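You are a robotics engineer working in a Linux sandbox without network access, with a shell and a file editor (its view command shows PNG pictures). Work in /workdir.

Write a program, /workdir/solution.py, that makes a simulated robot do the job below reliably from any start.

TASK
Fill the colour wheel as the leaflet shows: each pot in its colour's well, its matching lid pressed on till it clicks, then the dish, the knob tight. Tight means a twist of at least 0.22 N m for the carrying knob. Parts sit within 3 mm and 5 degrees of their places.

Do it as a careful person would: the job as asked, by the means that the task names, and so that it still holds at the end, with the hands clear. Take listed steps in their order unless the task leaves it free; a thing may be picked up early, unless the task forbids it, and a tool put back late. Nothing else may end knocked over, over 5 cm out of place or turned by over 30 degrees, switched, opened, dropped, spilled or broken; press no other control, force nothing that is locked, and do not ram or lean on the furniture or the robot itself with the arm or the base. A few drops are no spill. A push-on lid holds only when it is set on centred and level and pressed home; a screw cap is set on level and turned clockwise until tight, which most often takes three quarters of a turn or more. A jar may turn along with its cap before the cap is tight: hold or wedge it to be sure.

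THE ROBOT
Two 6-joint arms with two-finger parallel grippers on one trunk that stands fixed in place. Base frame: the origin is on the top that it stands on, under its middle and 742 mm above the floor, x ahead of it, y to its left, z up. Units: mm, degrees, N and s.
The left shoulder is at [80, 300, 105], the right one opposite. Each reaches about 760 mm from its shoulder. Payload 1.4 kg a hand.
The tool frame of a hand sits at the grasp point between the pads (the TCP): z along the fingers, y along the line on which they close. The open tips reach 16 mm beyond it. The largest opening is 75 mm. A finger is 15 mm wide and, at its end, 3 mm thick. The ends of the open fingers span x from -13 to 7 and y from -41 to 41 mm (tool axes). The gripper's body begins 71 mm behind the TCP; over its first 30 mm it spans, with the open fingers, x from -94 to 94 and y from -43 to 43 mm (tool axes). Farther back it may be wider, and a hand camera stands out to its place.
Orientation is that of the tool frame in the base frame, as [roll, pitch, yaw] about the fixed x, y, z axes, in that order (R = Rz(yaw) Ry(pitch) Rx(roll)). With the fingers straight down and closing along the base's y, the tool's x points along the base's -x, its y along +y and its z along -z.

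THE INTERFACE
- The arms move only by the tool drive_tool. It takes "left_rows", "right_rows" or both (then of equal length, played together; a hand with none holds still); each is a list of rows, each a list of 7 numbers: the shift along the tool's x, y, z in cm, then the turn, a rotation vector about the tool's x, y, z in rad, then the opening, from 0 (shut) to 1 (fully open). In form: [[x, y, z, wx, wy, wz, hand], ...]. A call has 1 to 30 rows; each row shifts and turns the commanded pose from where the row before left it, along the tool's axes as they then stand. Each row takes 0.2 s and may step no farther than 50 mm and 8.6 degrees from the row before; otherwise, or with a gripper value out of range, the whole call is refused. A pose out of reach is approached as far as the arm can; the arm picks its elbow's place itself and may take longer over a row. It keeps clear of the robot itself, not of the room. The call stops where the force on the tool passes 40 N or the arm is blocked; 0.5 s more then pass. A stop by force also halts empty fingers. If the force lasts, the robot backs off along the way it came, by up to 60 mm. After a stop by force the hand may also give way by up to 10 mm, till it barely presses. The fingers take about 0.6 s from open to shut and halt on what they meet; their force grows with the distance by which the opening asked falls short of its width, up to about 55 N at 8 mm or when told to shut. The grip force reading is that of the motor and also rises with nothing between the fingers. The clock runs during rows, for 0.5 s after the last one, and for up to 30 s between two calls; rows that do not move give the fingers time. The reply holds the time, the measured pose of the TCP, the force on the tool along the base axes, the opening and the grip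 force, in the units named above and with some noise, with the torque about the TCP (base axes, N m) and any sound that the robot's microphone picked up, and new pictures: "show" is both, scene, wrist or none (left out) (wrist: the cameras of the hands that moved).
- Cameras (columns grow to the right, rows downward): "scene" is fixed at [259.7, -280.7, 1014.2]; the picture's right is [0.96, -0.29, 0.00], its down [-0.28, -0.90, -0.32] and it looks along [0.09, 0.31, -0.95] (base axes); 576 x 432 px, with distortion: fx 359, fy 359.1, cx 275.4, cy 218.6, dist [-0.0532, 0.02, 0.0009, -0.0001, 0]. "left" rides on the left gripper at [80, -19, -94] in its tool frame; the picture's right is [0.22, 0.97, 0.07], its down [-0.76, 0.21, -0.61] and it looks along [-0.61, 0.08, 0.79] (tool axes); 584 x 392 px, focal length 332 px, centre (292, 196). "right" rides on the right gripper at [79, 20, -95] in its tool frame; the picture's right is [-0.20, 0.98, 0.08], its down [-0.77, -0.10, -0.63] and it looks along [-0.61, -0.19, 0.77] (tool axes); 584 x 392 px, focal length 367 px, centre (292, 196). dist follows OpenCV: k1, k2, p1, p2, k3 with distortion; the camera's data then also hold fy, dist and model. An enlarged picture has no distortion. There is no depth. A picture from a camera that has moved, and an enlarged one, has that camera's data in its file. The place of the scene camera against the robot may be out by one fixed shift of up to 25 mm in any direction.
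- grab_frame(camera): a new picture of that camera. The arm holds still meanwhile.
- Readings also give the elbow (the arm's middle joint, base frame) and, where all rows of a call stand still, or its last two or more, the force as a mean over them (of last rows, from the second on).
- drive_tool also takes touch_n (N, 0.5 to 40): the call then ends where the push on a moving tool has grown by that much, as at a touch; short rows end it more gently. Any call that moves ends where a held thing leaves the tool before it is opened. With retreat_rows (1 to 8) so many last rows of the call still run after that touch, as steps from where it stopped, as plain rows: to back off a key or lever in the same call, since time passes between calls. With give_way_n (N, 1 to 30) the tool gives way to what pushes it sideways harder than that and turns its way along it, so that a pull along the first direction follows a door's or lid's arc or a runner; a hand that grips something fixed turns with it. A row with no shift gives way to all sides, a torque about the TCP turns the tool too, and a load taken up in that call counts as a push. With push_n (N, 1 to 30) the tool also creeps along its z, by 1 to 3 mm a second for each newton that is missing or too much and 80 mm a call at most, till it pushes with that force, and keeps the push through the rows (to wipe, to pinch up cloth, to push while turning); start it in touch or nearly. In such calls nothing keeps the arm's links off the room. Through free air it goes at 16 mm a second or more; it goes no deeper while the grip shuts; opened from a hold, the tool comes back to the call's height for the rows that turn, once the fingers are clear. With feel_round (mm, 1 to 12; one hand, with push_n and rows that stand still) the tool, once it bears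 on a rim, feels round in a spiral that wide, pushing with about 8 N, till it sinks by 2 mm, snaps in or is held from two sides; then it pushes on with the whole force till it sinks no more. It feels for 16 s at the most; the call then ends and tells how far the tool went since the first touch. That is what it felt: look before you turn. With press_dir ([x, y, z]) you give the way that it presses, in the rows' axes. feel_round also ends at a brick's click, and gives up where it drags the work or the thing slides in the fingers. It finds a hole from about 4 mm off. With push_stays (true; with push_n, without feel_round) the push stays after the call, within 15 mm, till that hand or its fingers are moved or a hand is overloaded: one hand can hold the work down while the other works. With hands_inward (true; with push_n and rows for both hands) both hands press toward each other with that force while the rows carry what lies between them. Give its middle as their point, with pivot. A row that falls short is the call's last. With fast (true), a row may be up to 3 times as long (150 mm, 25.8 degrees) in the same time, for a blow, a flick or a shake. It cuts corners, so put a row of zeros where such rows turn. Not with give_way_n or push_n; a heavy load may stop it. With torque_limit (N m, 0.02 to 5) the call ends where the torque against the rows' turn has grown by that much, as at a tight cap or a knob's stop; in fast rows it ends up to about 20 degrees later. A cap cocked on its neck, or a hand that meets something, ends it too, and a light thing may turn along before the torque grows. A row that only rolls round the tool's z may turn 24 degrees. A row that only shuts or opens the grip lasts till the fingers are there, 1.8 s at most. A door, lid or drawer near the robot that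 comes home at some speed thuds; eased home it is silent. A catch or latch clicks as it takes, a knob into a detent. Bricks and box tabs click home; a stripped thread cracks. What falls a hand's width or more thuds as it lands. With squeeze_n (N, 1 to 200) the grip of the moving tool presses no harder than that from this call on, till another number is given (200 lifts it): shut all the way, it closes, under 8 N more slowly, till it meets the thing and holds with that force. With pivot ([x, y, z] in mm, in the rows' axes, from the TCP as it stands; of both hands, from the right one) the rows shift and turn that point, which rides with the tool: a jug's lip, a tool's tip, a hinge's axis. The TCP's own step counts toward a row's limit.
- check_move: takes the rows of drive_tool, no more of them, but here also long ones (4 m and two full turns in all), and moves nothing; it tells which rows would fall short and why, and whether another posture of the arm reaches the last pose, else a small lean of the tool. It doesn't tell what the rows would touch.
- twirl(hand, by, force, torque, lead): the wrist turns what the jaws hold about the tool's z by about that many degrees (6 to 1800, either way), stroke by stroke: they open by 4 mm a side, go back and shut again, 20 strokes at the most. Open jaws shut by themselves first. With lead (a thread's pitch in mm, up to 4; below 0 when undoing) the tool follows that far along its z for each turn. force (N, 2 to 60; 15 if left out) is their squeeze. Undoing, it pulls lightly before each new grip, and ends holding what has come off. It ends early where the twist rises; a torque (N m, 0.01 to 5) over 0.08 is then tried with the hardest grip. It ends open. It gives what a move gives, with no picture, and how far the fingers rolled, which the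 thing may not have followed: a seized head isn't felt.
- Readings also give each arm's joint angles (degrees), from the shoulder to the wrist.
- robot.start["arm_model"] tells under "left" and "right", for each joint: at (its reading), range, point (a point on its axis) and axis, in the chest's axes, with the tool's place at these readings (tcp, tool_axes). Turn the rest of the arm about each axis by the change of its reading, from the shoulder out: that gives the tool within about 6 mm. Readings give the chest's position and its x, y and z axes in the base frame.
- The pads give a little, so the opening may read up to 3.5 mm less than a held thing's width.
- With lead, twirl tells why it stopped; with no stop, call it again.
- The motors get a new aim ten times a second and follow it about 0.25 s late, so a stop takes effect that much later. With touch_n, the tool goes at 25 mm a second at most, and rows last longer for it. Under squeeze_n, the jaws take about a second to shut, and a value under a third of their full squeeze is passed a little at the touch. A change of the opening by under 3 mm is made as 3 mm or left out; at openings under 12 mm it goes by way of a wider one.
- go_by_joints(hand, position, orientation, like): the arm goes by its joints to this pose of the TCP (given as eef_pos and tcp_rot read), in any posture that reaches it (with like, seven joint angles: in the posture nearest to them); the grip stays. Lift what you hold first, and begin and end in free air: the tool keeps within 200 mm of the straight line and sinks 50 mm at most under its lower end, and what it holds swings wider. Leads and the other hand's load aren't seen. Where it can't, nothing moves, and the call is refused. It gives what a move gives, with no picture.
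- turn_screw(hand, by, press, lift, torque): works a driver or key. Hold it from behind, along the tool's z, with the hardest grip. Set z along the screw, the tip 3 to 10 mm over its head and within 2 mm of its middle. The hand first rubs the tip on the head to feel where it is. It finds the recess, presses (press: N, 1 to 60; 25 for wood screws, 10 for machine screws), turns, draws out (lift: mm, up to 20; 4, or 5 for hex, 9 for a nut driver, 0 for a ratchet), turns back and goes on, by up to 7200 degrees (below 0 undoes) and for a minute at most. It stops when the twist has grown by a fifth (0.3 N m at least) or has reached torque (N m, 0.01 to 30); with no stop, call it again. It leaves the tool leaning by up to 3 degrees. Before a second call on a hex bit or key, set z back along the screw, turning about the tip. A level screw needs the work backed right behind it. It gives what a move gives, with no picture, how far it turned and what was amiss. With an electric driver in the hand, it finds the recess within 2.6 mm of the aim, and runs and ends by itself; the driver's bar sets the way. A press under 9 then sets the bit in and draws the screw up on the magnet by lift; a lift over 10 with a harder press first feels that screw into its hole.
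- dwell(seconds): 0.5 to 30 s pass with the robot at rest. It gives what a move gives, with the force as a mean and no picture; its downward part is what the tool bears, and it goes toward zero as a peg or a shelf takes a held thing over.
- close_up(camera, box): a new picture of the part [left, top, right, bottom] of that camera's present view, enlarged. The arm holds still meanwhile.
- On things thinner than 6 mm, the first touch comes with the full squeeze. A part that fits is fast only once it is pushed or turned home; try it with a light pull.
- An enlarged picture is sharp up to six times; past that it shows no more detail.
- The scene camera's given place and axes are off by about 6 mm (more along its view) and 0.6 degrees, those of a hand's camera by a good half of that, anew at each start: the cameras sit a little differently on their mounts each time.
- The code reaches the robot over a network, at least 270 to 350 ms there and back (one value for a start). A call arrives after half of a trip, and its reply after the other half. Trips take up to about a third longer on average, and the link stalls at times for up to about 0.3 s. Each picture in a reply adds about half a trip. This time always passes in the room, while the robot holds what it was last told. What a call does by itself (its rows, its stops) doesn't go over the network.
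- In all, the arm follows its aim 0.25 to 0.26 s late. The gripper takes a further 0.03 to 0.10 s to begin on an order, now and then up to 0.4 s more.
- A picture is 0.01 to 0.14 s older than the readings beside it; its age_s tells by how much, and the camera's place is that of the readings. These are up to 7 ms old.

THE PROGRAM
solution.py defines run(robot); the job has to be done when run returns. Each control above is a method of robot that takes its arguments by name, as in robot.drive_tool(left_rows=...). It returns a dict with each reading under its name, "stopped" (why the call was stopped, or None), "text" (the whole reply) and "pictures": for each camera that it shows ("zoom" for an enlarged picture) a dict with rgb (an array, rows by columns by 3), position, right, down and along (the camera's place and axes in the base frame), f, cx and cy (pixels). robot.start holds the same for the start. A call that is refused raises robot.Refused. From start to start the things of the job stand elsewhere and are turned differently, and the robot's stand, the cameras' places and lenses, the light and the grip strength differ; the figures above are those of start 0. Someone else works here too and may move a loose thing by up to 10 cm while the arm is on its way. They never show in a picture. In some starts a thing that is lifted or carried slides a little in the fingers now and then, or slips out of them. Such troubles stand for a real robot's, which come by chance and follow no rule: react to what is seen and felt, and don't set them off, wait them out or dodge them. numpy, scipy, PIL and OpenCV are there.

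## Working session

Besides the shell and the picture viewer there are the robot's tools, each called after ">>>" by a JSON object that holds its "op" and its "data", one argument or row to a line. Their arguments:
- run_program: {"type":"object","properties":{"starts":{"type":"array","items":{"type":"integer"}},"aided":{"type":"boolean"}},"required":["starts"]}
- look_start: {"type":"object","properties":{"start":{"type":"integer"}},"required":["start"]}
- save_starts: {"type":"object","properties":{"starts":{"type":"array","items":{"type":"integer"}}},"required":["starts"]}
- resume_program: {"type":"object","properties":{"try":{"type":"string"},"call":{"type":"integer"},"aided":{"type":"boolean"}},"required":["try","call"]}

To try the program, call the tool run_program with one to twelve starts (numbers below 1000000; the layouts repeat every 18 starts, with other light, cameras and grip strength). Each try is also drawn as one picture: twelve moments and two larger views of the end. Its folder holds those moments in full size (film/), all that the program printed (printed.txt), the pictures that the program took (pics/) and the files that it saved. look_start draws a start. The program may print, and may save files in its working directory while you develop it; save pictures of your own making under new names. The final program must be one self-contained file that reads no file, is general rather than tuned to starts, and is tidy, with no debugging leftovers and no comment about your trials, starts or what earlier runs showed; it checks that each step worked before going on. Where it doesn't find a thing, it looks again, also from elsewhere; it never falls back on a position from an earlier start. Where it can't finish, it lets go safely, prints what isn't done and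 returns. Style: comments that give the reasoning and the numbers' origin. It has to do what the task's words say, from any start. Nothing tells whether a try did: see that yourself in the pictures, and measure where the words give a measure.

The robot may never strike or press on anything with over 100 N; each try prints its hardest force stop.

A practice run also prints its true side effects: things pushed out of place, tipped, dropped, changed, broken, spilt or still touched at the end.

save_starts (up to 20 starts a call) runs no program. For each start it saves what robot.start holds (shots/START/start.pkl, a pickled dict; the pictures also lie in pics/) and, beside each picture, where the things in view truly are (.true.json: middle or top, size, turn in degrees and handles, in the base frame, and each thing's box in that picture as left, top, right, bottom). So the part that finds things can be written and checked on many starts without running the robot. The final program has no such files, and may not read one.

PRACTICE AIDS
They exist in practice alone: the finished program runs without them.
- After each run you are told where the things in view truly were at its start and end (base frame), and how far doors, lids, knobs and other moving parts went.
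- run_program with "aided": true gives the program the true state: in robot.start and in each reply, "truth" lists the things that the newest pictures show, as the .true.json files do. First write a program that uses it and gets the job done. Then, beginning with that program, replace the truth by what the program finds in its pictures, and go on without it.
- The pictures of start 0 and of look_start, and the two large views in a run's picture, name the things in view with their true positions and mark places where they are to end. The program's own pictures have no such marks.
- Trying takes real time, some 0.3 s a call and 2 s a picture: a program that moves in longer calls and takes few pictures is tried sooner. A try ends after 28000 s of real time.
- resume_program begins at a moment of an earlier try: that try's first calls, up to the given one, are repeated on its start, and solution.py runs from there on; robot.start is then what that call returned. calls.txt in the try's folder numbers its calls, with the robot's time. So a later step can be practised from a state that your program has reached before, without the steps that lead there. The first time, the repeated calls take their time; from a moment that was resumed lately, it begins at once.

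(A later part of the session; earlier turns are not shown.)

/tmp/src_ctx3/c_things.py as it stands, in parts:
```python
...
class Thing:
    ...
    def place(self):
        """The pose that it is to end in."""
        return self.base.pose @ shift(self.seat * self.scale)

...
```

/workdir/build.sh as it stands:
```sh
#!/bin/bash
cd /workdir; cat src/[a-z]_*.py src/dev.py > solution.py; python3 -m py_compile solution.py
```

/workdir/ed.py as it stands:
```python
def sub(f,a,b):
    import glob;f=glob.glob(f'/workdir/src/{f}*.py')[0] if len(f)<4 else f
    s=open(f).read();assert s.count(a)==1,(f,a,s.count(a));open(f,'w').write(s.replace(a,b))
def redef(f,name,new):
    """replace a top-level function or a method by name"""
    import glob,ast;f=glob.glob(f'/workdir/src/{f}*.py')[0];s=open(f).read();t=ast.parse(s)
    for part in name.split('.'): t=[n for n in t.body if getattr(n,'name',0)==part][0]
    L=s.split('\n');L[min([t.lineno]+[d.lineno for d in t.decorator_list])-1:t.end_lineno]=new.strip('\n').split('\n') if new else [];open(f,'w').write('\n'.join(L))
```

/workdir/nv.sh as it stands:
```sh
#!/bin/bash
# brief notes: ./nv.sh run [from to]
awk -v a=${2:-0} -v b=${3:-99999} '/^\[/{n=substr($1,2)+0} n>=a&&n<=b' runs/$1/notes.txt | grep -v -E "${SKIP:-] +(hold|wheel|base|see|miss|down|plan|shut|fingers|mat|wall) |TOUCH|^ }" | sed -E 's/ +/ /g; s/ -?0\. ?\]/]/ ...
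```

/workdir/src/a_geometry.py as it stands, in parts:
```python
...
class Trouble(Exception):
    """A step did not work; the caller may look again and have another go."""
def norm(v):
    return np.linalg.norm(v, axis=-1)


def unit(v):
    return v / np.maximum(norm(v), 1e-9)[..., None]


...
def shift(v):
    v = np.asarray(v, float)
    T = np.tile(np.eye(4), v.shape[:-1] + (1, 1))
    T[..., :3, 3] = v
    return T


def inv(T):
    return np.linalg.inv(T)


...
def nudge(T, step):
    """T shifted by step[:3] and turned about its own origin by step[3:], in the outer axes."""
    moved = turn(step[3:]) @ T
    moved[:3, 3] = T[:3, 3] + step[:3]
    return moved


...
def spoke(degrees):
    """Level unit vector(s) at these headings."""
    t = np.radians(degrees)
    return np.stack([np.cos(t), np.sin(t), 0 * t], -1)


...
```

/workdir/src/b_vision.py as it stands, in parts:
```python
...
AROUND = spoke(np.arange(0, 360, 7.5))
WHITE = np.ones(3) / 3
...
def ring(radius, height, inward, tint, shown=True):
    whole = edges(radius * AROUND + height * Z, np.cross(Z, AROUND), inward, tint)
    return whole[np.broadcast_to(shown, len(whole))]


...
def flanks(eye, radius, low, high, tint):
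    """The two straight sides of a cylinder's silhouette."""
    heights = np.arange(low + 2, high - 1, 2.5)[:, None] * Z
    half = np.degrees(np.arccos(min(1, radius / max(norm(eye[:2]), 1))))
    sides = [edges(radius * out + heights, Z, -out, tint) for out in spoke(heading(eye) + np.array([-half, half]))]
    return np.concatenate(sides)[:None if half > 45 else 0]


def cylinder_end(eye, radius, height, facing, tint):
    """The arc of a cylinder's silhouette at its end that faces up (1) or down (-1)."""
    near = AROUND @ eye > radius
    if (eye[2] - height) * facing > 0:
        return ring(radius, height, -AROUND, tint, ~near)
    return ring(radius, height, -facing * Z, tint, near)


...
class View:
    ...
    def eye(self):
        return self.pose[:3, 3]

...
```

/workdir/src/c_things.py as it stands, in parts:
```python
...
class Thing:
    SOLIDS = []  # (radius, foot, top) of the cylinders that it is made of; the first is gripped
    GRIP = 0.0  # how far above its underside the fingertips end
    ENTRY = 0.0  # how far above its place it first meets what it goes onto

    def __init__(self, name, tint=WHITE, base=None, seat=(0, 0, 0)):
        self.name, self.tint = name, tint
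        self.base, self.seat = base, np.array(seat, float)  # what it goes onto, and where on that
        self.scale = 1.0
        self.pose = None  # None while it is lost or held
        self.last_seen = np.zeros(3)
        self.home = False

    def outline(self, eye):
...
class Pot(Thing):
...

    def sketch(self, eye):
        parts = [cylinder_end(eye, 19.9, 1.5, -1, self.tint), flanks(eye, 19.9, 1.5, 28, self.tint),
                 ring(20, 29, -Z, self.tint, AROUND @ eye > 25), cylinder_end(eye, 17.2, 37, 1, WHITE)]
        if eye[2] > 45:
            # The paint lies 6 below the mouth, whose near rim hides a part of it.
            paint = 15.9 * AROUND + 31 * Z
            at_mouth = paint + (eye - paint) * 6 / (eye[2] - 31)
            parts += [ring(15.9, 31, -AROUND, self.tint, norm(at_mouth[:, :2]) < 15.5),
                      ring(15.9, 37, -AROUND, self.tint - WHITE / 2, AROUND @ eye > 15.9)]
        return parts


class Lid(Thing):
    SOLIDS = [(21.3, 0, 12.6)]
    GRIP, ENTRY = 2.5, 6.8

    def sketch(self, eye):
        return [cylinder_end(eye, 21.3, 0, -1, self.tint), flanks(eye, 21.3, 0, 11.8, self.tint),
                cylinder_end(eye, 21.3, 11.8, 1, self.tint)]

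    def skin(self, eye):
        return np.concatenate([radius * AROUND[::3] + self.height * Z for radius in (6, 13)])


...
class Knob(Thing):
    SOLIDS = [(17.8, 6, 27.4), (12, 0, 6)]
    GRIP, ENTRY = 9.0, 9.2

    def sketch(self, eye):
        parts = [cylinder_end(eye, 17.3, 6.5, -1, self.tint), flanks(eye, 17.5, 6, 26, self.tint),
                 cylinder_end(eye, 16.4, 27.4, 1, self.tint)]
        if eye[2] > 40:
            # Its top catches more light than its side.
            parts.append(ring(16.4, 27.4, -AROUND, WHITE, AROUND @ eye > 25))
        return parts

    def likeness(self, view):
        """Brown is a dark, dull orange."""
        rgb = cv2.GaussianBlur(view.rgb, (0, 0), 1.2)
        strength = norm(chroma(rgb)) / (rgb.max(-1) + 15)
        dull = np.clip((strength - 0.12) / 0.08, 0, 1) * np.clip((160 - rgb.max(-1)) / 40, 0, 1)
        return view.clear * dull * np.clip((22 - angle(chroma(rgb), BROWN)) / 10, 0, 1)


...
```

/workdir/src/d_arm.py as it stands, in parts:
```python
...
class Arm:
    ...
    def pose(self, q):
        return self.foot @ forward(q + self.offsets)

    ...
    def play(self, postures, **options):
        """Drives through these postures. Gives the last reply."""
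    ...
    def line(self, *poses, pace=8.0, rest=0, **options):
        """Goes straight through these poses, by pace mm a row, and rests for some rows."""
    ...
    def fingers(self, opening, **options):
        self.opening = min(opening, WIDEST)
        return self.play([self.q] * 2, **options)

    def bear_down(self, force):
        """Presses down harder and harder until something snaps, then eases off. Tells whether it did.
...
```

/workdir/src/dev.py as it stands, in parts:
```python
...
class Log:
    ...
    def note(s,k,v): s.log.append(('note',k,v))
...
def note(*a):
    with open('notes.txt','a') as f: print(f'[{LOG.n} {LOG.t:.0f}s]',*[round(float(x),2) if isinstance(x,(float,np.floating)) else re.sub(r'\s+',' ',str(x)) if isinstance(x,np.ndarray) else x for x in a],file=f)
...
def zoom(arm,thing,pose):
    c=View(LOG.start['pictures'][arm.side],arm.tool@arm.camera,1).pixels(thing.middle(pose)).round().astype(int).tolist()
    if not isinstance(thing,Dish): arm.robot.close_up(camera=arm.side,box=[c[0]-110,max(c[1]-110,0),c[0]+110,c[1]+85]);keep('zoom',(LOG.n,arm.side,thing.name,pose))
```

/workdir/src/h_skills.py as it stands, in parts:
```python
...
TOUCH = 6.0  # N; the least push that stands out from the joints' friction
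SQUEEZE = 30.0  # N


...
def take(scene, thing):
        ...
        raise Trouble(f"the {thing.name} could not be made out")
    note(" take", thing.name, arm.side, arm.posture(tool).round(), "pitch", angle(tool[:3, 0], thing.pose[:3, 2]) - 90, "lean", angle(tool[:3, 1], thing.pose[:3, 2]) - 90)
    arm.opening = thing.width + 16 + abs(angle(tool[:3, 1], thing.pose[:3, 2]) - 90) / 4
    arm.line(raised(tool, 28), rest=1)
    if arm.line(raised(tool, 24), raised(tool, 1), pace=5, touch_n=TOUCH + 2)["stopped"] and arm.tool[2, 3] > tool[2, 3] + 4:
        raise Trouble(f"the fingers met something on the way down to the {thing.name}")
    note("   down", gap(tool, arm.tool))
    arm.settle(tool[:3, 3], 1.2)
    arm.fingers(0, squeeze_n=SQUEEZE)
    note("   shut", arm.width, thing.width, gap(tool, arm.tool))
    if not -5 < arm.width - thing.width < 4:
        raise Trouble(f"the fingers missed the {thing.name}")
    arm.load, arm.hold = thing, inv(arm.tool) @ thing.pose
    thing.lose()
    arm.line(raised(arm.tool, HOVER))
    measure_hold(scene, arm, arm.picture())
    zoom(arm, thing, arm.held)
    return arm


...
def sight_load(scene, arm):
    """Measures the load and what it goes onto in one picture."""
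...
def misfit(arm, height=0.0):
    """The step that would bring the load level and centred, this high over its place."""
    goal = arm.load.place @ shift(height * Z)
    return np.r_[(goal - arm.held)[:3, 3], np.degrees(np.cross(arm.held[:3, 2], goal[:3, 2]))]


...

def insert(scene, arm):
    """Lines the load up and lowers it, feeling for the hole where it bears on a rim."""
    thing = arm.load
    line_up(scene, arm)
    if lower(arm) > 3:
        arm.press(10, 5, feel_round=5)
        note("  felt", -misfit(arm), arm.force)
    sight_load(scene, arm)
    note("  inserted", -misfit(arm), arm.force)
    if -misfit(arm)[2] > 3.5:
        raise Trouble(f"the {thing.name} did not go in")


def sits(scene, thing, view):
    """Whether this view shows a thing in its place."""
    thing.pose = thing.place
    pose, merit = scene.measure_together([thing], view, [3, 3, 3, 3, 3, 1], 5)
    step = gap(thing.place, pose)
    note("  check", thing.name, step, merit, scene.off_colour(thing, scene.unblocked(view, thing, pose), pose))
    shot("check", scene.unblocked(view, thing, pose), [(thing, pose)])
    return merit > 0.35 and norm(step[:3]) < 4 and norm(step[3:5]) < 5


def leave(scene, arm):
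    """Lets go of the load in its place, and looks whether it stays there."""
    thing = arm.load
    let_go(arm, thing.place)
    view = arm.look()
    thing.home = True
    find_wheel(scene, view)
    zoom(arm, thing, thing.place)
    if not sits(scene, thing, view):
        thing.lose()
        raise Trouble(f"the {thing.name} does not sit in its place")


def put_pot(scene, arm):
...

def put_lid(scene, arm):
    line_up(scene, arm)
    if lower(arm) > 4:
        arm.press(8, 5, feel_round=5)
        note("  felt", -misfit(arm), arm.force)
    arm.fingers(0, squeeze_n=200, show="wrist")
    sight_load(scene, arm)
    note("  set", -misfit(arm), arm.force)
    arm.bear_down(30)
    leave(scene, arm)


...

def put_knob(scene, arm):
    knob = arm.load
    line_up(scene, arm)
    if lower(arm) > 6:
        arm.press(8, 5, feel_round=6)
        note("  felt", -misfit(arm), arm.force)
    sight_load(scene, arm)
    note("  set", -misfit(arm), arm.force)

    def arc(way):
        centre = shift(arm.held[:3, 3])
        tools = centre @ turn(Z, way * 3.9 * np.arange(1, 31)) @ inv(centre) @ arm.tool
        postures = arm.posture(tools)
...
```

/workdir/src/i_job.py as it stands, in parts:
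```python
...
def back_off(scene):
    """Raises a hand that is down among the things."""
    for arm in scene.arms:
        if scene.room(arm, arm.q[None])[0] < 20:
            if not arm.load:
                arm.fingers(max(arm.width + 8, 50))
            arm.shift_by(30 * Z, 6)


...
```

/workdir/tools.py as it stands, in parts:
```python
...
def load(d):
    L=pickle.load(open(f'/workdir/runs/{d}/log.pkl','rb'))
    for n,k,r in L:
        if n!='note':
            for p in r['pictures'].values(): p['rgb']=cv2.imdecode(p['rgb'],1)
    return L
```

View /workdir/tmp/a.png

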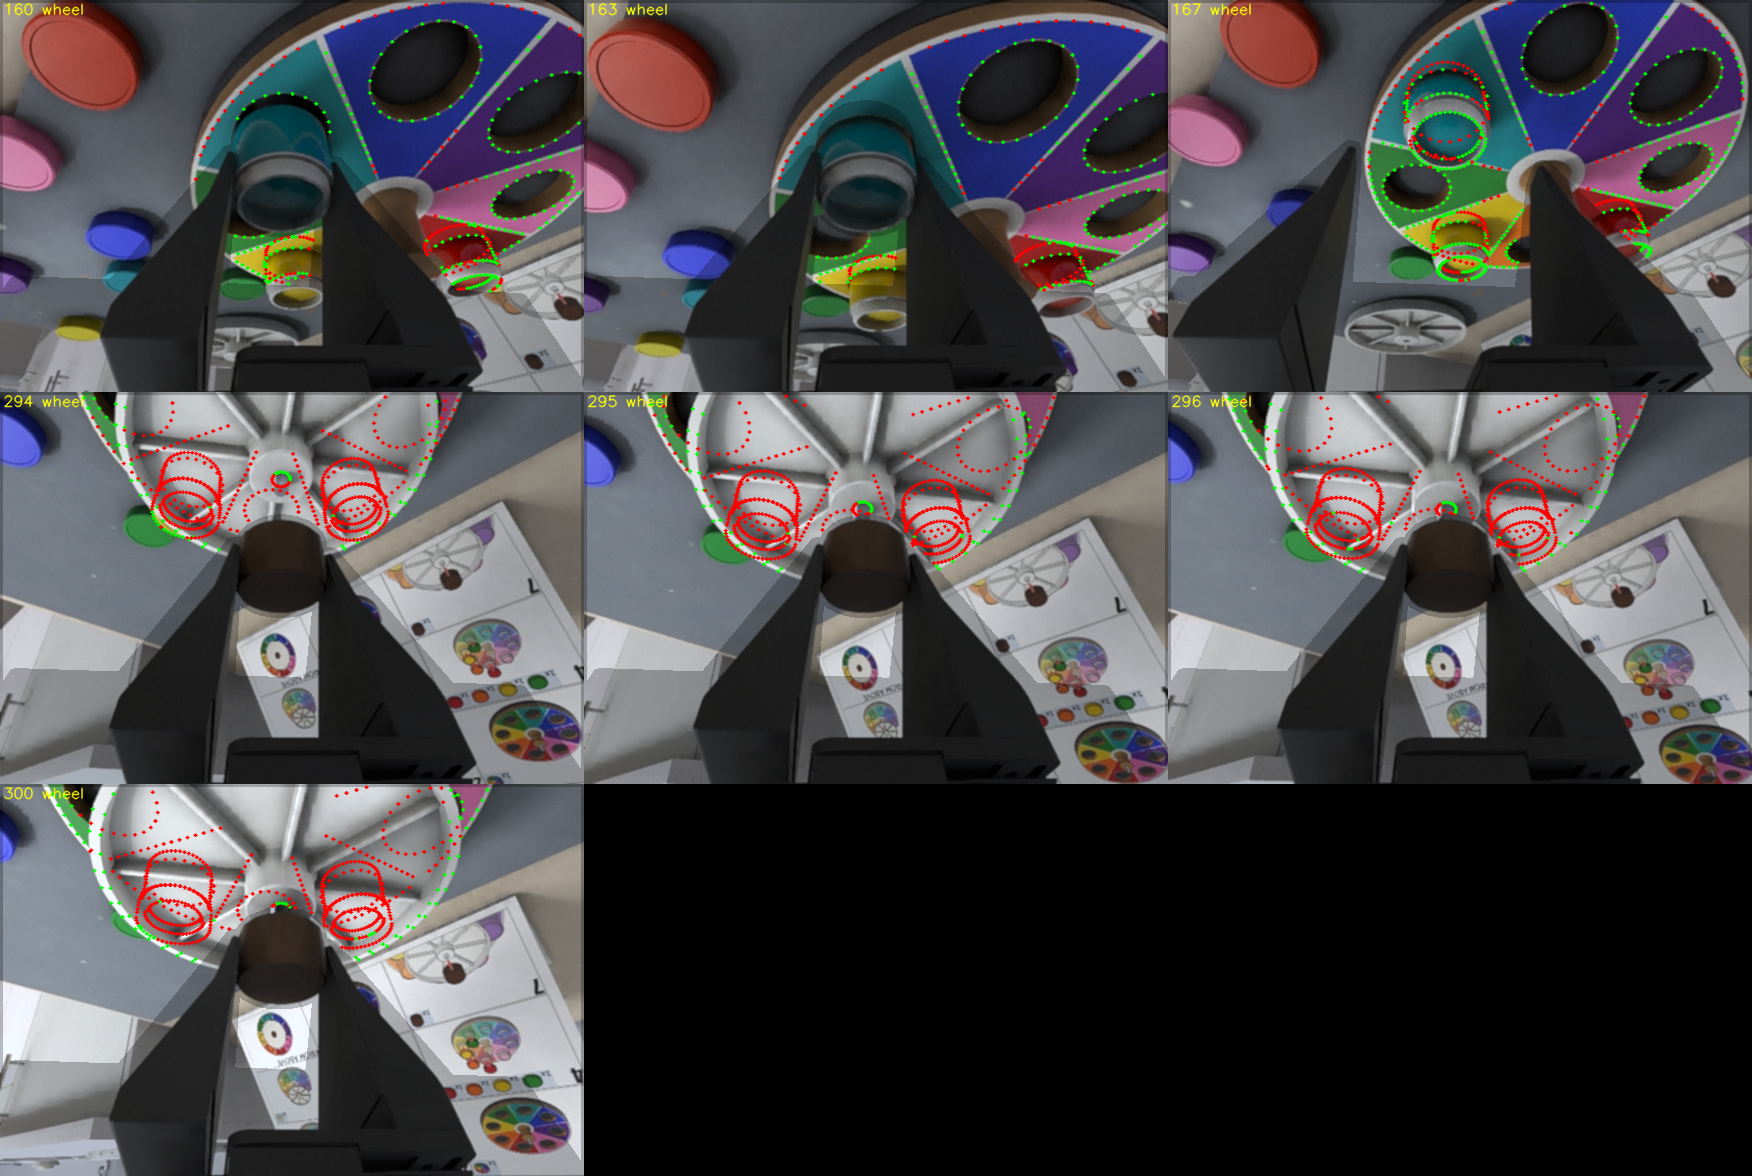

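```bash
cd /workdir && cat > tmp/e1.py <<'E'
from ed import *
redef('c_','Pot.sketch','''
    def sketch(self, eye):
        parts = [cylinder_end(eye, 20, 1.4, -1, self.tint), flanks(eye, 20, 1.5, 28, self.tint),
                 ring(19.8, 29, -Z, self.tint, AROUND @ eye > 25), cylinder_end(eye, 17.3, 37, 1, WHITE)]
        if eye[2] > 45:
            # The paint lies 6 below the mouth, whose near rim hides a part of it.
            paint = 16.3 * AROUND + 30.7 * Z
            at_mouth = paint + (eye - paint) * 6.3 / (eye[2] - 30.7)
            parts += [ring(16.3, 30.7, -AROUND, self.tint, norm(at_mouth[:, :2]) < 15.5),
                      ring(16, 36.9, -AROUND, self.tint - WHITE / 2, AROUND @ eye > 16)]
        return parts
''')
redef('c_','Lid.sketch','''
    def sketch(self, eye):
        return [cylinder_end(eye, 21.5, -0.1, -1, self.tint), flanks(eye, 21.3, 0, 11.8, self.tint),
                cylinder_end(eye, 20.8, 12.3, 1, self.tint)]
''')
redef('c_','Knob.sketch','''
    def sketch(self, eye):
        parts = [cylinder_end(eye, 17.3, 6.2, -1, self.tint), flanks(eye, 17.5, 6, 26, self.tint),
                 cylinder_end(eye, 16.6, 27.6, 1, self.tint)]
        if eye[2] > 40:
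            # Its top catches more light than its side.
            parts.append(ring(16.1, 27.6, -AROUND, WHITE, AROUND @ eye > 25))
        return parts
''')
sub('c_','''    ENTRY = 0.0  # how far above its place it first meets what it goes onto
''','''    ENTRY = 0.0  # how far above its place it first meets what it goes onto
    REST = 0.0  # how far above its place it rests until it is pressed or turned home
''')
sub('c_','GRIP, ENTRY = 2.5, 6.8','GRIP, ENTRY, REST = 2.5, 6.8, 2.0')
sub('c_','GRIP, ENTRY = 9.0, 9.2','GRIP, ENTRY, REST = 9.0, 9.2, 3.5')
redef('d_','Arm.shift_by','''
    def shift_by(self, *steps, pace=2.0, **options):
        """Fine steps of the TCP or the load, by the three big joints alone, since the wrist sticks most."""
        tip = self.hold if self.load else np.eye(4)
        postures, aim = [self.q], (self.tool @ tip)[:3, 3]
        for step in steps:
            count = int(norm(step) / pace) + 1
            for _ in range(count):
                aim = aim + step / count
                here, *beside = (self.pose(postures[-1] + 0.1 * np.eye(4, 6, -1)) @ tip)[:, :3, 3]
                slopes = 10 * (beside - here)
                turns = np.linalg.solve(slopes @ slopes.T + 0.05 * np.eye(3), slopes @ (aim - here))
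                postures.append(postures[-1] + np.r_[turns, 0, 0, 0])
        return self.play(postures[1:] + postures[-1:], **options)
''')
sub('i_','arm.shift_by(30 * Z, 6)','arm.shift_by(30 * Z, pace=6)')
sub('h_','''    zoom(arm, thing, arm.held)
    return arm''','    return arm')
sub('h_','''    zoom(arm, thing, thing.place)
''','')
redef('h_','line_up','''
def sight_line(arm):
    """The direction from the camera to the load."""
    return unit((arm.held - arm.tool @ arm.camera)[:3, 3])


def seen_offset(ray, offset):
    """An offset slid along a line of sight until it lies abreast of the origin.

    A picture tells distance along that line only to about 3 mm, but what is across it to 0.5.
    """
    return offset - ray * (offset[:2] @ ray[:2]) / (ray[:2] @ ray[:2])
''')
redef('h_','lower','')
redef('h_','insert','''
def insert(scene, arm):
    """Lowers the load into its place. Where it meets a rim, it is lifted, sighted anew and lowered again.

    The aims wind outward in a spiral, mostly along the line of sight, in which the camera errs most.
    """
    thing = arm.load
    entry = thing.ENTRY * thing.scale
    sight_load(scene, arm)
    for peck in range(24):
        if norm(misfit(arm)[3:]) > 2.5 or norm(misfit(arm, entry)[:3]) > 15:
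            arm.line(nudge(arm.held, misfit(arm, entry + 9)) @ inv(arm.hold), pace=5, rest=1, show="wrist")
            sight_load(scene, arm)
            note("  levelled", -misfit(arm, entry + 9))
        ahead = unit(sight_line(arm) * [1, 1, 0])
        along, across, _ = 0.85 * np.sqrt(max(peck - 1, 0)) * spoke(137.5 * peck)
        aim = (along - 0.5) * ahead + across * np.cross(Z, ahead) * (1 if thing is scene.dish else 0.4)
        arm.shift_by(misfit(arm, entry + 4.5)[:3] + aim, show="wrist")
        sight_load(scene, arm)
        step = misfit(arm, max(entry - 8, thing.REST - 3))[:3] + aim
        note("  poised", -misfit(arm, entry + 4.5), aim)
        arm.shift_by(step * [1, 1, 0] - Z, (step[2] + 1) * Z, pace=1.6, touch_n=4, show="wrist")
        sight_load(scene, arm)
        offset = -misfit(arm)[:3]
        note("  peck", peck, -misfit(arm), "u", offset @ ahead, "seen", seen_offset(sight_line(arm), offset), arm.force)
        if (offset + seen_offset(sight_line(arm), offset))[2] / 2 < entry - 2.8 and norm(offset[:2]) < 4:
            break
    else:
        raise Trouble(f"the {thing.name} did not go in")
    for _ in range(3):
        if -misfit(arm, thing.REST)[2] < 2:
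            return
        arm.line(shift((misfit(arm, thing.REST)[2] - 2) * Z) @ arm.tool, pace=2, touch_n=TOUCH)
        note("  lowered", -misfit(arm), arm.force)
    raise Trouble(f"the {thing.name} stuck on its way in")
''')
redef('h_','put_lid','''
def put_lid(scene, arm):
    insert(scene, arm)
    if not arm.bear_down(30):
        raise Trouble(f"the {arm.load.name} did not click")
    leave(scene, arm)
''')
sub('h_','SQUEEZE = 30.0  # N\n','')
sub('h_','''    arm.fingers(0, squeeze_n=SQUEEZE)
    note("   shut"''','''    arm.fingers(0)
    note("   shut"''')
redef('h_','put_knob','''
def put_knob(scene, arm):
    insert(scene, arm)
    raise SystemError
''')
E
./py tmp/e1.py && ./build.sh && grep -n "^$" src/h_skills.py | awk -F: 'p+1==$1{c++} p+1!=$1{c=0} c>=2{print "blank",$1} {p=$1}'
```

```text
blank 133
blank 134
```

>>> {"op": "run_program", "data": {
  "starts": [24,10],
  "aided": true
}}

```text
start 24: the program ran to its end; ended at 928 s after 389 calls; force stops 0; side effects: none; picture: runs/022_start24/film.png
truly, at the start (base frame, mm): red paint pot middle [315.0, 363.0, 23.0], turned -23.0 degrees; orange paint pot middle [234.0, 160.0, 23.0], turned 65.0 degrees; yellow paint pot middle [466.0, -81.0, 23.0], turned 89.0 degrees; green paint pot middle [337.0, 231.0, 23.0], turned 42.0 degrees; teal paint pot middle [314.0, 160.0, 23.0], turned -59.0 degrees; blue paint pot middle [470.0, 324.0, 23.0], turned -85.0 degrees; purple paint pot middle [130.0, 87.0, 11.0], turned -173.0 degrees; pink paint pot middle [239.0, 301.0, 23.0], turned 69.0 degrees; mixing dish middle [436.0, -284.0, 16.0], turned -147.0 degrees; red pot lid middle [178.0, -23.0, 11.0], turned -89.0 degrees; orange pot lid middle [170.0, -374.0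, 8.0], turned 147.0 degrees; yellow pot lid middle [271.0, -337.0, 11.0], turned -101.0 degrees; green pot lid middle [350.0, -153.0, 11.0], turned 56.0 degrees; teal pot lid middle [269.0, -197.0, 11.0], turned 177.0 degrees; blue pot lid middle [239.0, -143.0, 11.0], turned -65.0 degrees; purple pot lid middle [185.0, -254.0, 11.0], turned -150.0 degrees
truly, at the end (base frame, mm): red paint pot middle [419.0, 10.0, 39.0], turned -66.0 degrees; orange paint pot middle [233.0, 160.0, 23.0], turned 65.0 degrees; yellow paint pot middle [338.0, -72.0, 39.0], turned 98.0 degrees; green paint pot middle [337.0, 231.0, 23.0], turned 42.0 degrees; blue paint pot middle [470.0, 324.0, 23.0], turned -85.0 degrees; purple paint pot middle [130.0, 87.0, 11.0], turned -173.0 degrees; pink paint pot middle [239.0, 302.0, 23.0], turned 69.0 degrees; mixing dish middle [338.0, 10.0, 85.0], turned -97.0 degrees; red pot lid middle [419.0, 10.0, 58.0], turned -69.0 degrees; orange pot lid middle [170.0, -375.0, 8.0], turned 147.0 degrees; yellow pot lid middle [338.0, -72.0, 58.0], turned -51.0 degrees; green pot lid middle [350.0, -153.0, 11.0], turned 56.0 degrees; blue pot lid middle [239.0, -143.0, 11.0], turned -65.0 degrees; purple pot lid middle [185.0, -254.0, 11.0], turned -150.0 degrees; carrying knob middle [478.0, 182.0, 18.0], turned 5.0 degrees; wheel base middle [338.0, 10.0, 55.0], turned -90.0 degrees
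CRASH e(scene, thing)
    ~~~~~~~~~~^^^^^^^^^^^^^^
  File "solution.py", line 1548, in bring_home
    raise Trouble(f"the {thing.name} is not in its place")
<run_path>.Trouble: the knob is not in its place

start 10: the program ran to its end; ended at 1581 s after 693 calls; force stops 0; side effects: cw knob is still touched; picture: runs/022_start10/film.png
truly, at the start (base frame, mm): red paint pot middle [331.0, 268.0, 22.0], turned -77.0 degrees; orange paint pot middle [310.0, 305.0, 22.0], turned -178.0 degrees; yellow paint pot middle [592.0, 368.0, 22.0], turned 160.0 degrees; green paint pot middle [636.0, -65.0, 22.0], turned -78.0 degrees; teal paint pot middle [604.0, 297.0, 22.0], turned 24.0 degrees; purple paint pot middle [368.0, 451.0, 22.0], turned 110.0 degrees; pink paint pot middle [539.0, 365.0, 22.0], turned -172.0 degrees; mixing dish middle [589.0, -218.0, 16.0], turned -138.0 degrees; red pot lid middle [475.0, -73.0, 11.0], turned -83.0 degrees; green pot lid middle [314.0, -295.0, 7.0], turned 4.0 degrees; teal pot lid middle [388.0, -318.0, 11.0], turned -162.0 degrees; blue pot lid middle [325.0, 131.0, 11.0], turned 147.0 degrees; purple pot lid middle [325.0, 43.0, 11.0], turned 125.0 degrees; pink pot lid middle [447.0, -299.0, 11.0], turned 62.0 degrees; carrying knob middle [459.0, 387.0, 18.0], turned -76.0 degrees; wheel base middle [491.0, 71.0, 53.0], turned -87.0 degrees
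truly, at the end (base frame, mm): orange paint pot middle [310.0, 305.0, 22.0], turned -178.0 degrees; green paint pot middle [636.0, -65.0, 22.0], turned -78.0 degrees; blue paint pot middle [581.0, 436.0, 22.0], turned 62.0 degrees; purple paint pot middle [368.0, 451.0, 22.0], turned 110.0 degrees; pink paint pot middle [539.0, 365.0, 22.0], turned -172.0 degrees; mixing dish middle [491.0, 70.0, 82.0], turned -99.0 degrees; orange pot lid middle [342.0, -80.0, 11.0], turned -40.0 degrees; yellow pot lid middle [494.0, -8.0, 55.0], turned -30.0 degrees; green pot lid middle [313.0, -295.0, 6.0], turned 4.0 degrees; blue pot lid middle [325.0, 131.0, 11.0], turned 147.0 degrees; pink pot lid middle [447.0, -299.0, 11.0], turned 62.0 degrees; carrying knob middle [492.0, 69.0, 137.0], turned -101.0 degrees; wheel base middle [491.0, 71.0, 53.0], turned -87.0 degrees; colour wheel board middle [491.0, 71.0, -2.0], turned -87.0 degrees; colour wheel leaflet middle [841.0, 85.0, 130.0], turned -97.0 degrees
CRASH e(scene, thing)
    ~~~~~~~~~~^^^^^^^^^^^^^^
  File "solution.py", line 1548, in bring_home
    raise Trouble(f"the {thing.name} is not in its place")
<run_path>.Trouble: the knob is not in its place
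```

```bash
cd /workdir && for r in 022_start24 022_start10; do SKIP="] +(hold|wheel|base|see|miss|down|plan|shut|fingers|mat|wall|levelled|poised|bear|eased|take) |TOUCH|^ " ./nv.sh $r 40 | head -75; done; ./py tmp/s21.py 022_start24 022_start10
```

```text
[65 207s] calibrated 0.8 scale 151.62 26 18
[73 253s] put red pot final [-40. 35. 74. 50. 1. 1.]
[78 267s] peck 0 [-0.1 -0.5 14.8 0.1 0.4] u 0.14 seen [-0.2 -0.4 14.9] [ 1.6 -1.4 1.5]
[80 271s] peck 1 [ 0.6 -0.9 8.9 0.3 0.4] u 0.99 seen [-0.2 -0.4 9.8] [-3.2 3.1 -2. ]
[82 276s] peck 2 [-1.2 0.4 11.1 0.5 0.8] u -1.3 seen [-0.1 -0.2 9.9] [-1.7 1.5 -1.7]
[84 279s] peck 3 [ 0.7 -1.1 14.9 0.3 0.7] u 1.13 seen [-0.3 -0.6 15.9] [-2.1 1.9 -2.4]
[86 283s] peck 4 [-1.4 0.5 12.7 0.7 1.2] u -1.52 seen [-0.1 -0.2 11.3] [-3.1 3. -1.9]
[88 287s] peck 5 [ 0.2 0.6 10.6 0.8 1.3] u -0.14 seen [ 0.3 0.6 10.5] [ 2.4 -2.2 0.8]
[90 292s] peck 6 [-0.6 1.3 11. 1.1 1.7] u -1.11 seen [0.4 0.7 9.9] [-1.7 1.8 -2.2]
[92 296s] peck 7 [-2. 0.9 13.3 1.5 2.1] u -2.19 seen [-0.1 -0.1 11.2] [-1.8 2. -2.1]
[95 302s] peck 8 [ 2.9 -2.9 14.5 0.1 0.] u 3.9 seen [-0.6 -1.1 18. ] [-2.4 2.2 -1.8]
[97 306s] peck 9 [-0. 0.7 9.3 0.5 0.2] u -0.37 seen [0.3 0.5 8.9] [ 2.7 -3.2 0.8]
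[99 310s] peck 10 [-0.5 0.8 16.5 0.6 0.5] u -0.84 seen [ 0.2 0.4 15.7] [ 2. -2.3 0.2]
[101 314s] peck 11 [ 1.1 -0.4 14.1 0.7 0.5] u 1.12 seen [ 0.1 0.1 15.2] [-2.7 2.4 -2.1]
[103 318s] peck 12 [-2.3 1.5 11.3 1.1 0.7] u -2.69 seen [0.1 0.2 8.7] [ 1.3 -1.9]
[105 322s] peck 13 [ 2. -2.3 19.1 0.5 0.2] u 2.82 seen [-0.5 -1. 21.7] [-3.8 2.8 -1.6]
[107 326s] peck 14 [-0.6 0.8 13.1 1.3 1.4] u -0.93 seen [ 0.2 0.4 12.2] [-1.7 2.5 -1.8]
[109 330s] peck 15 [ 0.2 -0.2 8.6 1.8 0.8] u 0.26 seen [-0.1 -0.1 8.8] [ 1.9 -0.5 -0.1]
[111 334s] peck 16 [ 1. -0.8 17.2 1.4 1.2] u 1.23 seen [-0.1 -0.2 18.3] [-0.5 -0.3]
[113 338s] peck 17 [-3.1 3.2 11.8 2.2 1.9] u -4.26 seen [0.6 1.3 7.6] [ 3. -2.6 1.4]
[116 344s] peck 18 [ 2.3 -1.3 14.7 0.8 0.4] u 2.68 seen [-0. -0.1 17.2] [ 2.1 -1.7 -0.9]
[118 348s] peck 19 [ 0.2 0.4 14.9 1. 0.7] u -0.01 seen [ 0.2 0.4 14.8] [-3. 3.5 -3. ]
[120 352s] peck 20 [-2.6 0.9 11.5 1.3 0.9] u -2.78 seen [-0.2 -0.4 8.9] [ 1.9 -2.7 0.6]
[122 357s] peck 21 [ 1.4 -1.3 11.1 1.3 1.1] u 1.84 seen [-0.3 -0.5 12.8] [ 0.1 0.4 -0.9]
[124 362s] peck 22 [-3. 3.6 10.9 1.9 1.7] u -4.38 seen [0.8 1.6 6.6] [ 2.6 -2.6 2.5]
[127 367s] peck 23 [ 0.7 -1.4 17.4 0.7 0.7] u 1.28 seen [-0.4 -0.8 18.6] [-3.4 3. -2.1]
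[127 367s] TROUBLE the red pot did not go in
[128 370s] put red pot final [-41. 34. 76. 49. 1. 1.]
[133 379s] peck 0 [-0.1 0.2 10.6 0.7 1.1] u -0.2 seen [ 0.1 0.1 10.4] [-2.7 2.5 -2.1]
[135 383s] peck 1 [-0.8 0.8 12. 0.9 1.5] u -1.05 seen [ 0.1 0.3 11. ] [ 0.7 0.3 -0.6]
[137 386s] peck 2 [-0.9 0.9 12.7 1. 1.6] u -1.23 seen [ 0.2 0.3 11.5] [-1.8 1. -1.4]
[139 390s] peck 3 [ 0.3 -0.5 13.4 0.8 1.4] u 0.47 seen [-0.1 -0.2 13.8] [ 1.1 -0.9]
[141 394s] peck 4 [-3.9 2.9 12.2 1.1 1.7] u -4.77 seen [0.3 0.6 7.6] [-1. -0.1 -0.9]
[143 398s] peck 5 [-0.2 -0.1 14.4 0.9 1.6] u -0.17 seen [-0.1 -0.1 14.3] [ 0.6 -0.2 0.2]
[145 402s] peck 6 [-1.8 1.8 12.5 1.3 2.1] u -2.44 seen [ 0.4 0.7 10.1] [ 1.5 -1.1 0.4]
[147 406s] peck 7 [-2.3 2.1 11.8 1.7 2.3] u -3.03 seen [0.4 0.7 8.8] [ 0.5 -0.5 0.4]
[150 412s] peck 8 [ 2.5 -2.1 19.5 0. 0.4] u 3.23 seen [-0.3 -0.6 22.5] [-3.1 2. -2. ]
[152 416s] peck 9 [-1.4 1.1 13.2 0.8 1.4] u -1.77 seen [ 0.1 0.2 11.5] [-2.3 1.3 -2.1]
[154 420s] peck 10 [-1.1 -0.1 11.6 1.1 1.7] u -0.94 seen [-0.3 -0.6 10.7] [-3.3 1.9 -2. ]
[156 424s] peck 11 [ 0.7 -0.7 14.8 1.1 1.8] u 0.95 seen [-0.1 -0.3 15.7] [-4.3 2.7 -1. ]
[158 428s] peck 12 [-2.3 1.8 10.3 1.6 2.3] u -2.9 seen [0.3 0.5 7.4] [ 2. -2.4 4.2]
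[161 434s] peck 13 [ 1.9 -2. 17. 0.5 1.1] u 2.62 seen [-0.4 -0.7 19.4] [-1.2 0.8 -0.9]
[163 437s] peck 14 [-0.8 0.3 13.7 1. 1.5] u -0.83 seen [-0. -0.1 12.9] [-2.2 2.6 -2.1]
[165 442s] peck 15 [-2.6 0.9 10.4 1.2 2.] u -2.69 seen [-0.2 -0.4 7.8] [ 2.8 -1.9 1.7]
[167 446s] peck 16 [ 1.9 -0.5 12.3 1.1 1.8] u 1.96 seen [ 0.2 0.4 14.2] [ 1.6 -0.7 0.2]
[169 450s] peck 17 [-3.4 3.4 14.2 1.4 2.1] u -4.6 seen [0.6 1.2 9.7] [ 2.7 -2.1 0.9]
[172 456s] peck 18 [ 1.5 -3.2 15.7 0.4 0.8] u 2.87 seen [-1. -1.9 18.3] [ 0.4 0.1 -0.6]
[174 461s] peck 19 [ 1.3 2.9 12.1 0.9 1.2] u -0.22 seen [ 1.5 2.8 11.9] [-3.2 2.7 -1.8]
[176 466s] peck 20 [-3.3 -1.6 11.2 1.2 1.6] u -2.16 seen [-1.4 -2.6 9.1] [ 3.4 -1.8 3.1]
[178 470s] peck 21 [ 0.4 1. 12.6 1.3 1.7] u -0.13 seen [ 0.5 0.9 12.5] [-2.2 1.5 -1.3]
[180 474s] peck 22 [-1.9 2.8 12.7 1.5 1.9] u -3.0 seen [0.7 1.4 9.8] [-0.3 -0.3 0.7]
[182 479s] peck 23 [ 0.2 -0.7 8.2 2.1 1.3] u 0.48 seen [-0.3 -0.5 8.7] [ 0.2 0.4 -0.8]
[182 479s] TROUBLE the red pot did not go in
[183 482s] put red pot final [-40. 34. 75. 49. 1. 2.]
[188 491s] peck 0 [-0.5 0.6 9.6 0.4 0.7] u -0.73 seen [0.1 0.2 8.9] [-2.6 1.3 -2.1]
[190 495s] peck 1 [-1.1 0.4 11.3 0.6 1.4] u -1.17 seen [-0.1 -0.2 10.2] [-3. 2.8 -2.3]
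[192 499s] peck 2 [-0.5 -0.2 13.5 0.6 1.4] u -0.32 seen [-0.2 -0.4 13.2] [-1.3 -0.3 -0.1]
[194 503s] peck 3 [ 1.3 -0.9 13.3 0.6 1.4] u 1.57 seen [-0.1 -0.1 14.7] [ 3. -2.]
[196 507s] peck 4 [-1.7 1.4 13.1 0.9 1.8] u -2.16 seen [ 0.2 0.4 11.1] [ 1.4 -2.1 0.3]
[198 511s] peck 5 [ 0.8 -0.5 10.5 1.3 2.3] u 0.93 seen [-0. -0. 11.4] [-2.8 1.7 -2.2]
[201 517s] peck 6 [-1.3 1.2 11.6 0.5 1.2] u -1.68 seen [ 0.2 0.4 10. ] [-1.3 0.4 -0.7]
[203 521s] peck 7 [ 0. -0.1 15.1 0.4 1.2] u 0.05 seen [-0. -0. 15.2] [-1.2 2. -1.5]
[205 525s] peck 8 [-0.3 -0.3 12.2 0.7 1.5] u -0.05 seen [-0.2 -0.4 12.1] [-2. 0.9 -0.9]
[207 530s] peck 9 [-3.7 2.6 13. 1.3 1.8] u -4.54 seen [0.2 0.5 8.6] [-3.1 1.7 -1.2]
[209 534s] peck 10 [-0.5 -0.2 12.9 1.3 2.2] u -0.32 seen [-0.2 -0.4 12.6] [-0.1 0.4 -0.3]
[212 539s] peck 11 [ 1.2 -0.3 15.1 0.5 0.6] u 1.17 seen [ 0.1 0.3 16.2] [-0.8 1.7 -1.6]
[214 544s] peck 12 [-4.5 3.3 11.2 1.3 1.5] u -5.57 seen [0.4 0.7 5.8] [ 0.3 -0.3 2.7]
[216 549s] peck 13 [ 1.4 -1.4 14.4 0.9 1.] u 1.89 seen [-0.3 -0.5 16.2] [-3.6 3.3 -1.7]
[218 553s] peck 14 [-1.2 1. 9.8 1.6 1.6] u -1.47 seen [0.1 0.3 8.4] [-2.4 1.7 -2.2]
[220 556s] peck 15 [-1.8 1.3 14. 1.8 2.] u -2.21 seen [ 0.1 0.2 11.8] [ 3. -1. 0.1]
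[223 563s] peck 16 [ 2.6 -0.8 11.4 0.5 0.5] u 2.67 seen [ 0.2 0.4 13.9] [-4.4 2.2 -2.1]
[225 568s] peck 17 [-2.9 3.5 11.2 1.1 0.6] u -4.25 seen [0.8 1.5 7.2] [-0.5 -0.5 2.7]
[227 572s] peck 18 [ 0.8 -1.2 12.8 1. 0.8] u 1.26 seen [-0.3 -0.6 14. ] [ 0.7 0. -0.4]
[229 576s] peck 19 [-1.3 0.5 12.8 1.4 1.2] u -1.36 seen [-0.1 -0.2 11.5] [-0.2 -0.1 -0.7]
[231 581s] peck 20 [-2.3 1.4 10.6 1.6 1.3] u -2.69 seen [0.1 0.2 8. ] [ 3.3 -3.9 1.9]
[67 222s] calibrated 0.69 scale 147.23 26 17
[77 270s] put red pot final [-19. 44. 67. 34. -18. -22.]
[82 283s] peck 0 [ 0.9 -1.9 16.3 0.2 0.1] u 1.92 seen [-0.6 -0.7 17. ] [ 3.9 -0.9 -0.2]
[84 287s] peck 1 [ 1.6 -0.1 14.5 -0.1 0.3] u 1.28 seen [ 0.6 0.7 14.9] [-1.8 1.1 0.2]
[86 291s] peck 2 [ 0.7 1.1 13.6 0.6 1.] u -0.15 seen [ 0.8 1. 13.5] [-5. 1.4 -0.2]
[88 295s] peck 3 [ 1.2 -0.9 8.3 0.8 2.] u 1.54 seen [0.1 0.1 8.8] [-4.5 1.6 -2. ]
[90 299s] peck 4 [-1. 0.7 18.2 0.4 0.8] u -1.22 seen [-0.1 -0.1 17.8] [-5.6 1.2 -1.9]
[92 303s] peck 5 [ 1.8 -1.6 6.9 3.8 5.] u 2.43 seen [-0. -0. 7.8] [-4.7 1.3 -2.5]
[93 305s] lowered [ 0.3 -0.7 -1.1 4. 5.5] [ 0.1 -0.7 0.3]
[97 311s] check red pot [-1.2 0.9 0.4 0.3 0.5] 0.75 0.0
[108 332s] put yellow pot final [-34. 39. 74. 34. -2. -2.]
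[113 345s] peck 0 [ 0.6 -0.1 10.6 0.6 0.6] u 0.55 seen [ 0.1 0.2 10.8] [-1.5 -0.3 -0.7]
[115 349s] peck 1 [ 0.5 0.1 12.1 0.5 0.1] u 0.44 seen [ 0.2 0.3 12.3] [ 1.8 -0.9 0.3]
[117 352s] peck 2 [ 0.7 0. 17.4 0.2 -0.6] u 0.57 seen [ 0.2 0.3 17.7] [-2.1 2.6 -0.7]
[119 356s] peck 3 [-1. 1.2 12.6 0.6 0.2] u -1.43 seen [ 0.3 0.5 12. ] [-2.5 1.2 -1.1]
[121 359s] peck 4 [-3.5 3.1 11.9 1. 1.] u -4.54 seen [0.4 0.8 9.7] [-1.1 1. -2.1]
[123 364s] peck 5 [ 2. -2.7 19. 0.4 -0.5] u 3.09 seen [-0.7 -1.1 20.4] [-3.3 3.2 -2.7]
[125 368s] peck 6 [-1.4 0.2 14.6 0.8 0.3] u -1.3 seen [-0.3 -0.5 14. ] [ 1.9 -0.7 0.8]
[127 371s] peck 7 [-1.4 0.4 11.9 1.2 0.9] u -1.42 seen [-0.2 -0.3 11.2] [-2.4 2. -2.1]
[129 376s] peck 8 [ 3.8 -1.6 11.8 1. 0.8] u 4.09 seen [ 0.3 0.5 13.8] [-1.2 0.6 1.6]
[131 381s] peck 9 [-2.8 3.6 11.3 1.4 1.] u -4.24 seen [0.9 1.5 9.2] [-2.1 1.2 -0.2]
[133 386s] peck 10 [ 0.1 -0.8 6.9 2. 1.2] u 0.52 seen [-0.3 -0.5 7.1] [-2.1 3.1 -1.7]
[134 388s] lowered [-0.3 0.4 1. 2.1 1.5] [ 0.8 -0.5 1.5]
[138 394s] check yellow pot [-2. 1. 1. 0.2 0.6] 0.8 0.0
[149 416s] put teal pot final [-33. 16. 109. 23. 3. 6.]
[154 429s] peck 0 [ 1.7 -0.6 3. 1.4 1.4] u 1.76 seen [-0. -0. 3.9] [-3.8 1.9 -1.4]
[155 431s] lowered [ 1. -0.7 0.3 1.5 1.6] [-2.9 2.1 0.5]
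[159 437s] check teal pot [-0.3 0. 0.1 -0. -0.] 0.7 0.0
[168 462s] put red lid [ -60.1 -206.1] [23. 24. 98. 35. 2. -1.]
[184 501s] put red lid final [-19. 42. 67. 35. -19. -21.]
[189 514s] peck 0 [-1.4 0.1 5.5 0.4 0.5] u -1.09 seen [-0.6 -0.7 5.3] [ 4.5 -1.7 0.6]
[191 517s] peck 1 [-1.1 -0.1 8.7 0.3 0.4] u -0.72 seen [-0.5 -0.6 8.5] [1.3 0.3 0.2]
[193 522s] peck 2 [-1.7 0.2 2.2 0.6 0.7] u -1.39 seen [-0.6 -0.7 1.9] [ 6.1 -1.7 0.7]
[196 528s] > heard: snap
[201 536s] check red lid [ 0.3 -0.3 -0.3 -0.5 -0.1] 0.71 0.0
[211 561s] put yellow lid final [35. 32. 80. 31. 0. -2.]
[216 573s] peck 0 [-0.6 0.5 6.7 -0.1 0.] u -0.39 seen [-0.3 0.6 6.5] [-0.3 -0.7 0.7]
[218 578s] peck 1 [-0.1 0.5 4.2 -0.4 0.1] u 0.12 seen [-0.2 0.5 4.2] [ 1.4 2. -0.2]
[220 582s] peck 2 [ 0.5 -2. 11.3 -0.5 0.6] u -0.37 seen [ 0.8 -1.9 11.2] [1.3 1.3 0.1]
[222 586s] peck 3 [-0.5 1.9 7.6 -0.5 -0.] u 0.31 seen [-0.8 1.8 7.7] [2.9 1.3 0.6]
[224 591s] peck 4 [-3.3 -0.9 6.9 -0.7 0.6] u -3.37 seen [-0.2 0.5 5.5] [4.4 2.6 1.2]
[226 596s] peck 5 [ 1.4 -0.8 8.2 -0.8 0.3] u 0.97 seen [ 0.5 -1.2 8.7] [1.2 1.1]
[228 600s] peck 6 [-0.8 1.7 7.7 -0.7 0.8] u -0.07 seen [-0.8 1.8 7.7] [-3.4 -2.3 -1.2]
[230 605s] peck 7 [ 0. -0.3 6.4 -1.1 1.] u -0.08 seen [ 0.1 -0.2 6.4] [2.3 3.2 2.4]
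[232 609s] peck 8 [ 2. 0.5 13.4 -0.7 1.2] u 2.06 seen [ 0.1 -0.3 14.3] [1. 1.2 1.6]
[234 614s] peck 9 [-1.9 -1.8 6.8 -1.4 1.2] u -2.48 seen [ 0.4 -0.8 5.7] [0.2 0.1 0.8]
[236 618s] peck 10 [-0.2 -0.7 4.7 -1.8 0.7] u -0.46 seen [ 0.2 -0.5 4.5] [4.4 2.9 0.4]
[238 623s] peck 11 [-0.2 1.3 6.4 -1.7 1.] u 0.32 seen [-0.5 1.1 6.6] [3. 2.4 0.7]
[240 628s] peck 12 [-4.7 -1.4 11.8 -2. 1.1] u -4.84 seen [-0.3 0.6 9.6] [0.8 0.3 0.5]
[242 632s] peck 13 [ 3.6 -1. 7.8 -2. 1.1] u 2.89 seen [ 0.9 -2.2 9.2] [2.1 0.7 0.2]
[244 637s] peck 14 [-2.6 0.6 8.9 -2.2 1.4] u -2.18 seen [-0.7 1.5 7.9] [-2.7 -2.9 -1.4]
[247 643s] peck 15 [ 2.3 -1.9 10.8 -0.5 0.6] u 1.29 seen [ 1.1 -2.4 11.4] [-3.4 -2.3 -0.9]
[249 647s] peck 16 [ 1.4 3.9 10.3 -0.2 1.4] u 2.85 seen [-1.3 2.7 11.6] [-3.2 -2.9 -2. ]
[251 652s] peck 17 [-4.4 -1.1 8. -0.7 1.7] u -4.45 seen [-0.3 0.7 5.9] [1.9 1.5 1.1]
[253 656s] peck 18 [ 4.1 -1.5 10. -0.3 1.7] u 3.06 seen [ 1.3 -2.8 11.4] [2. 1.4 1. ]
[255 661s] peck 19 [-1.2 3.1 12.3 -1.1 1.5] u 0.16 seen [-1.4 3. 12.3] [-4. -3.3 -1.5]
[257 665s] peck 20 [-0.4 -1.3 7. -0.6 2.] u -0.93 seen [ 0.4 -0.9 6.6] [3.8 3.2 3.9]
[259 670s] peck 21 [ 1.5 -0.4 6.2 -1. 2.] u 1.21 seen [ 0.4 -0.9 6.8] [-1.7 -1. -1.4]
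[261 674s] peck 22 [-5.1 -0.6 7.6 -0.9 2.8] u -4.91 seen [-0.7 1.5 5.3] [3.6 1. 0.5]
[264 680s] peck 23 [ 0.8 -2.1 9. 0. 1.1] u -0.19 seen [ 0.9 -2.1 8.9] [-3.6 -2.2 -1.8]
[264 680s] TROUBLE the yellow lid did not go in
[265 683s] put yellow lid final [34. 33. 77. 34. 1. -3.]
[270 692s] peck 0 [ 0.1 0.5 4.4 -0.6 -0.3] u 0.29 seen [-0.2 0.4 4.6] [3.7 3.3 0.3]
[272 697s] peck 1 [-0.3 0.3 10.7 -0.5 0.2] u -0.13 seen [-0.2 0.4 10.6] [-3.8 -3.2 -0.6]
[274 701s] peck 2 [ 0.4 -0. 8.1 -0.6 -0.8] u 0.39 seen [ 0.1 -0.2 8.3] [-3.2 -2.8 -1.2]
[276 706s] peck 3 [ 1.5 0.4 3.2 -1.1 0.2] u 1.53 seen [ 0.1 -0.2 3.9] [-0.6 -2. 0.2]
[279 712s] > heard: snap
[284 720s] check yellow lid [-0.4 -0.1 0.2 -0.5 0.5] 0.7 0.0
[293 743s] put teal lid final [48. 34. 73. 41. -1. -5.]
[298 757s] peck 0 [ 1.4 1.8 5.9 1.6 -2.] u 2.23 seen [-0.4 0.5 7.3] [-1.9 -2.7 -1.6]
[301 764s] peck 1 [ 1.6 1.5 5.4 -1.1 1.1] u 2.15 seen [-0.2 0.3 6.9] [3.7 4.6 3.3]
[303 768s] peck 2 [-1. -1. 8.2 -1.2 1.8] u -1.37 seen [ 0.1 -0.2 7.2] [-2.5 -2.5 -1.3]
[305 772s] peck 3 [-1.1 -1. 9.6 -1. 1.9] u -1.49 seen [ 0.1 -0.2 8.5] [-1.2 -2.1 -1. ]
[307 776s] peck 4 [-1.5 -1.5 8.7 -1.1 2.] u -2.1 seen [ 0.2 -0.3 7.2] [2.2 2.2 1.1]
[309 780s] peck 5 [ 0.2 0.1 8.7 -1.3 2.] u 0.23 seen [ 0. -0.1 8.9] [-2.9 -3.5 -1.8]
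('lid', '022_start10', 'red lid', 'left', 38) 6 [-1.08  0.06  0.18] [0.58 0.34 0.24]
('lid', '022_start10', 'teal lid', 'right', 14) 8 [ 1.52  0.21 -0.82] [0.6  0.28 0.34]
('lid', '022_start10', 'teal lid', 'right', 22) 44 [ 0.62  0.49 -0.21] [0.41 0.26 0.48]
('lid', '022_start10', 'teal lid', 'right', 30) 39 [ 0.97 -0.13  0.65] [0.52 0.45 0.38]
('lid', '022_start10', 'yellow lid', 'right', 30) 62 [1.32 0.13 0.06] [0.42 0.31 0.35]
('lid', '022_start24', 'red lid', 'left', 14) 12 [ 0.88  0.29 -1.25] [0.5  0.41 0.63]
('lid', '022_start24', 'teal lid', 'right', 6) 4 [ 0.98 -0.2  -1.68] [1.19 0.21 0.14]
('lid', '022_start24', 'teal lid', 'right', 14) 3 [ 0.57  0.21 -1.79] [0.61 0.24 0.66]
('lid', '022_start24', 'yellow lid', 'right', 6) 10 [ 1.84 -0.23 -1.97] [0.46 0.54 0.61]
('pot', '022_start10', 'red pot', 'left', 38) 13 [-0.61  1.03  0.16] [1.37 0.2  0.61]
('pot', '022_start10', 'teal pot', 'left', 30) 3 [-0.53 -0.01 -0.31] [0.85 0.22 0.25]
('pot', '022_start10', 'yellow pot', 'left', 30) 17 [ 0.03 -0.35 -0.08] [0.48 0.32 0.4 ]
('pot', '022_start10', 'yellow pot', 'left', 38) 7 [ 0.31 -0.64 -0.46] [0.27 0.27 0.26]
```

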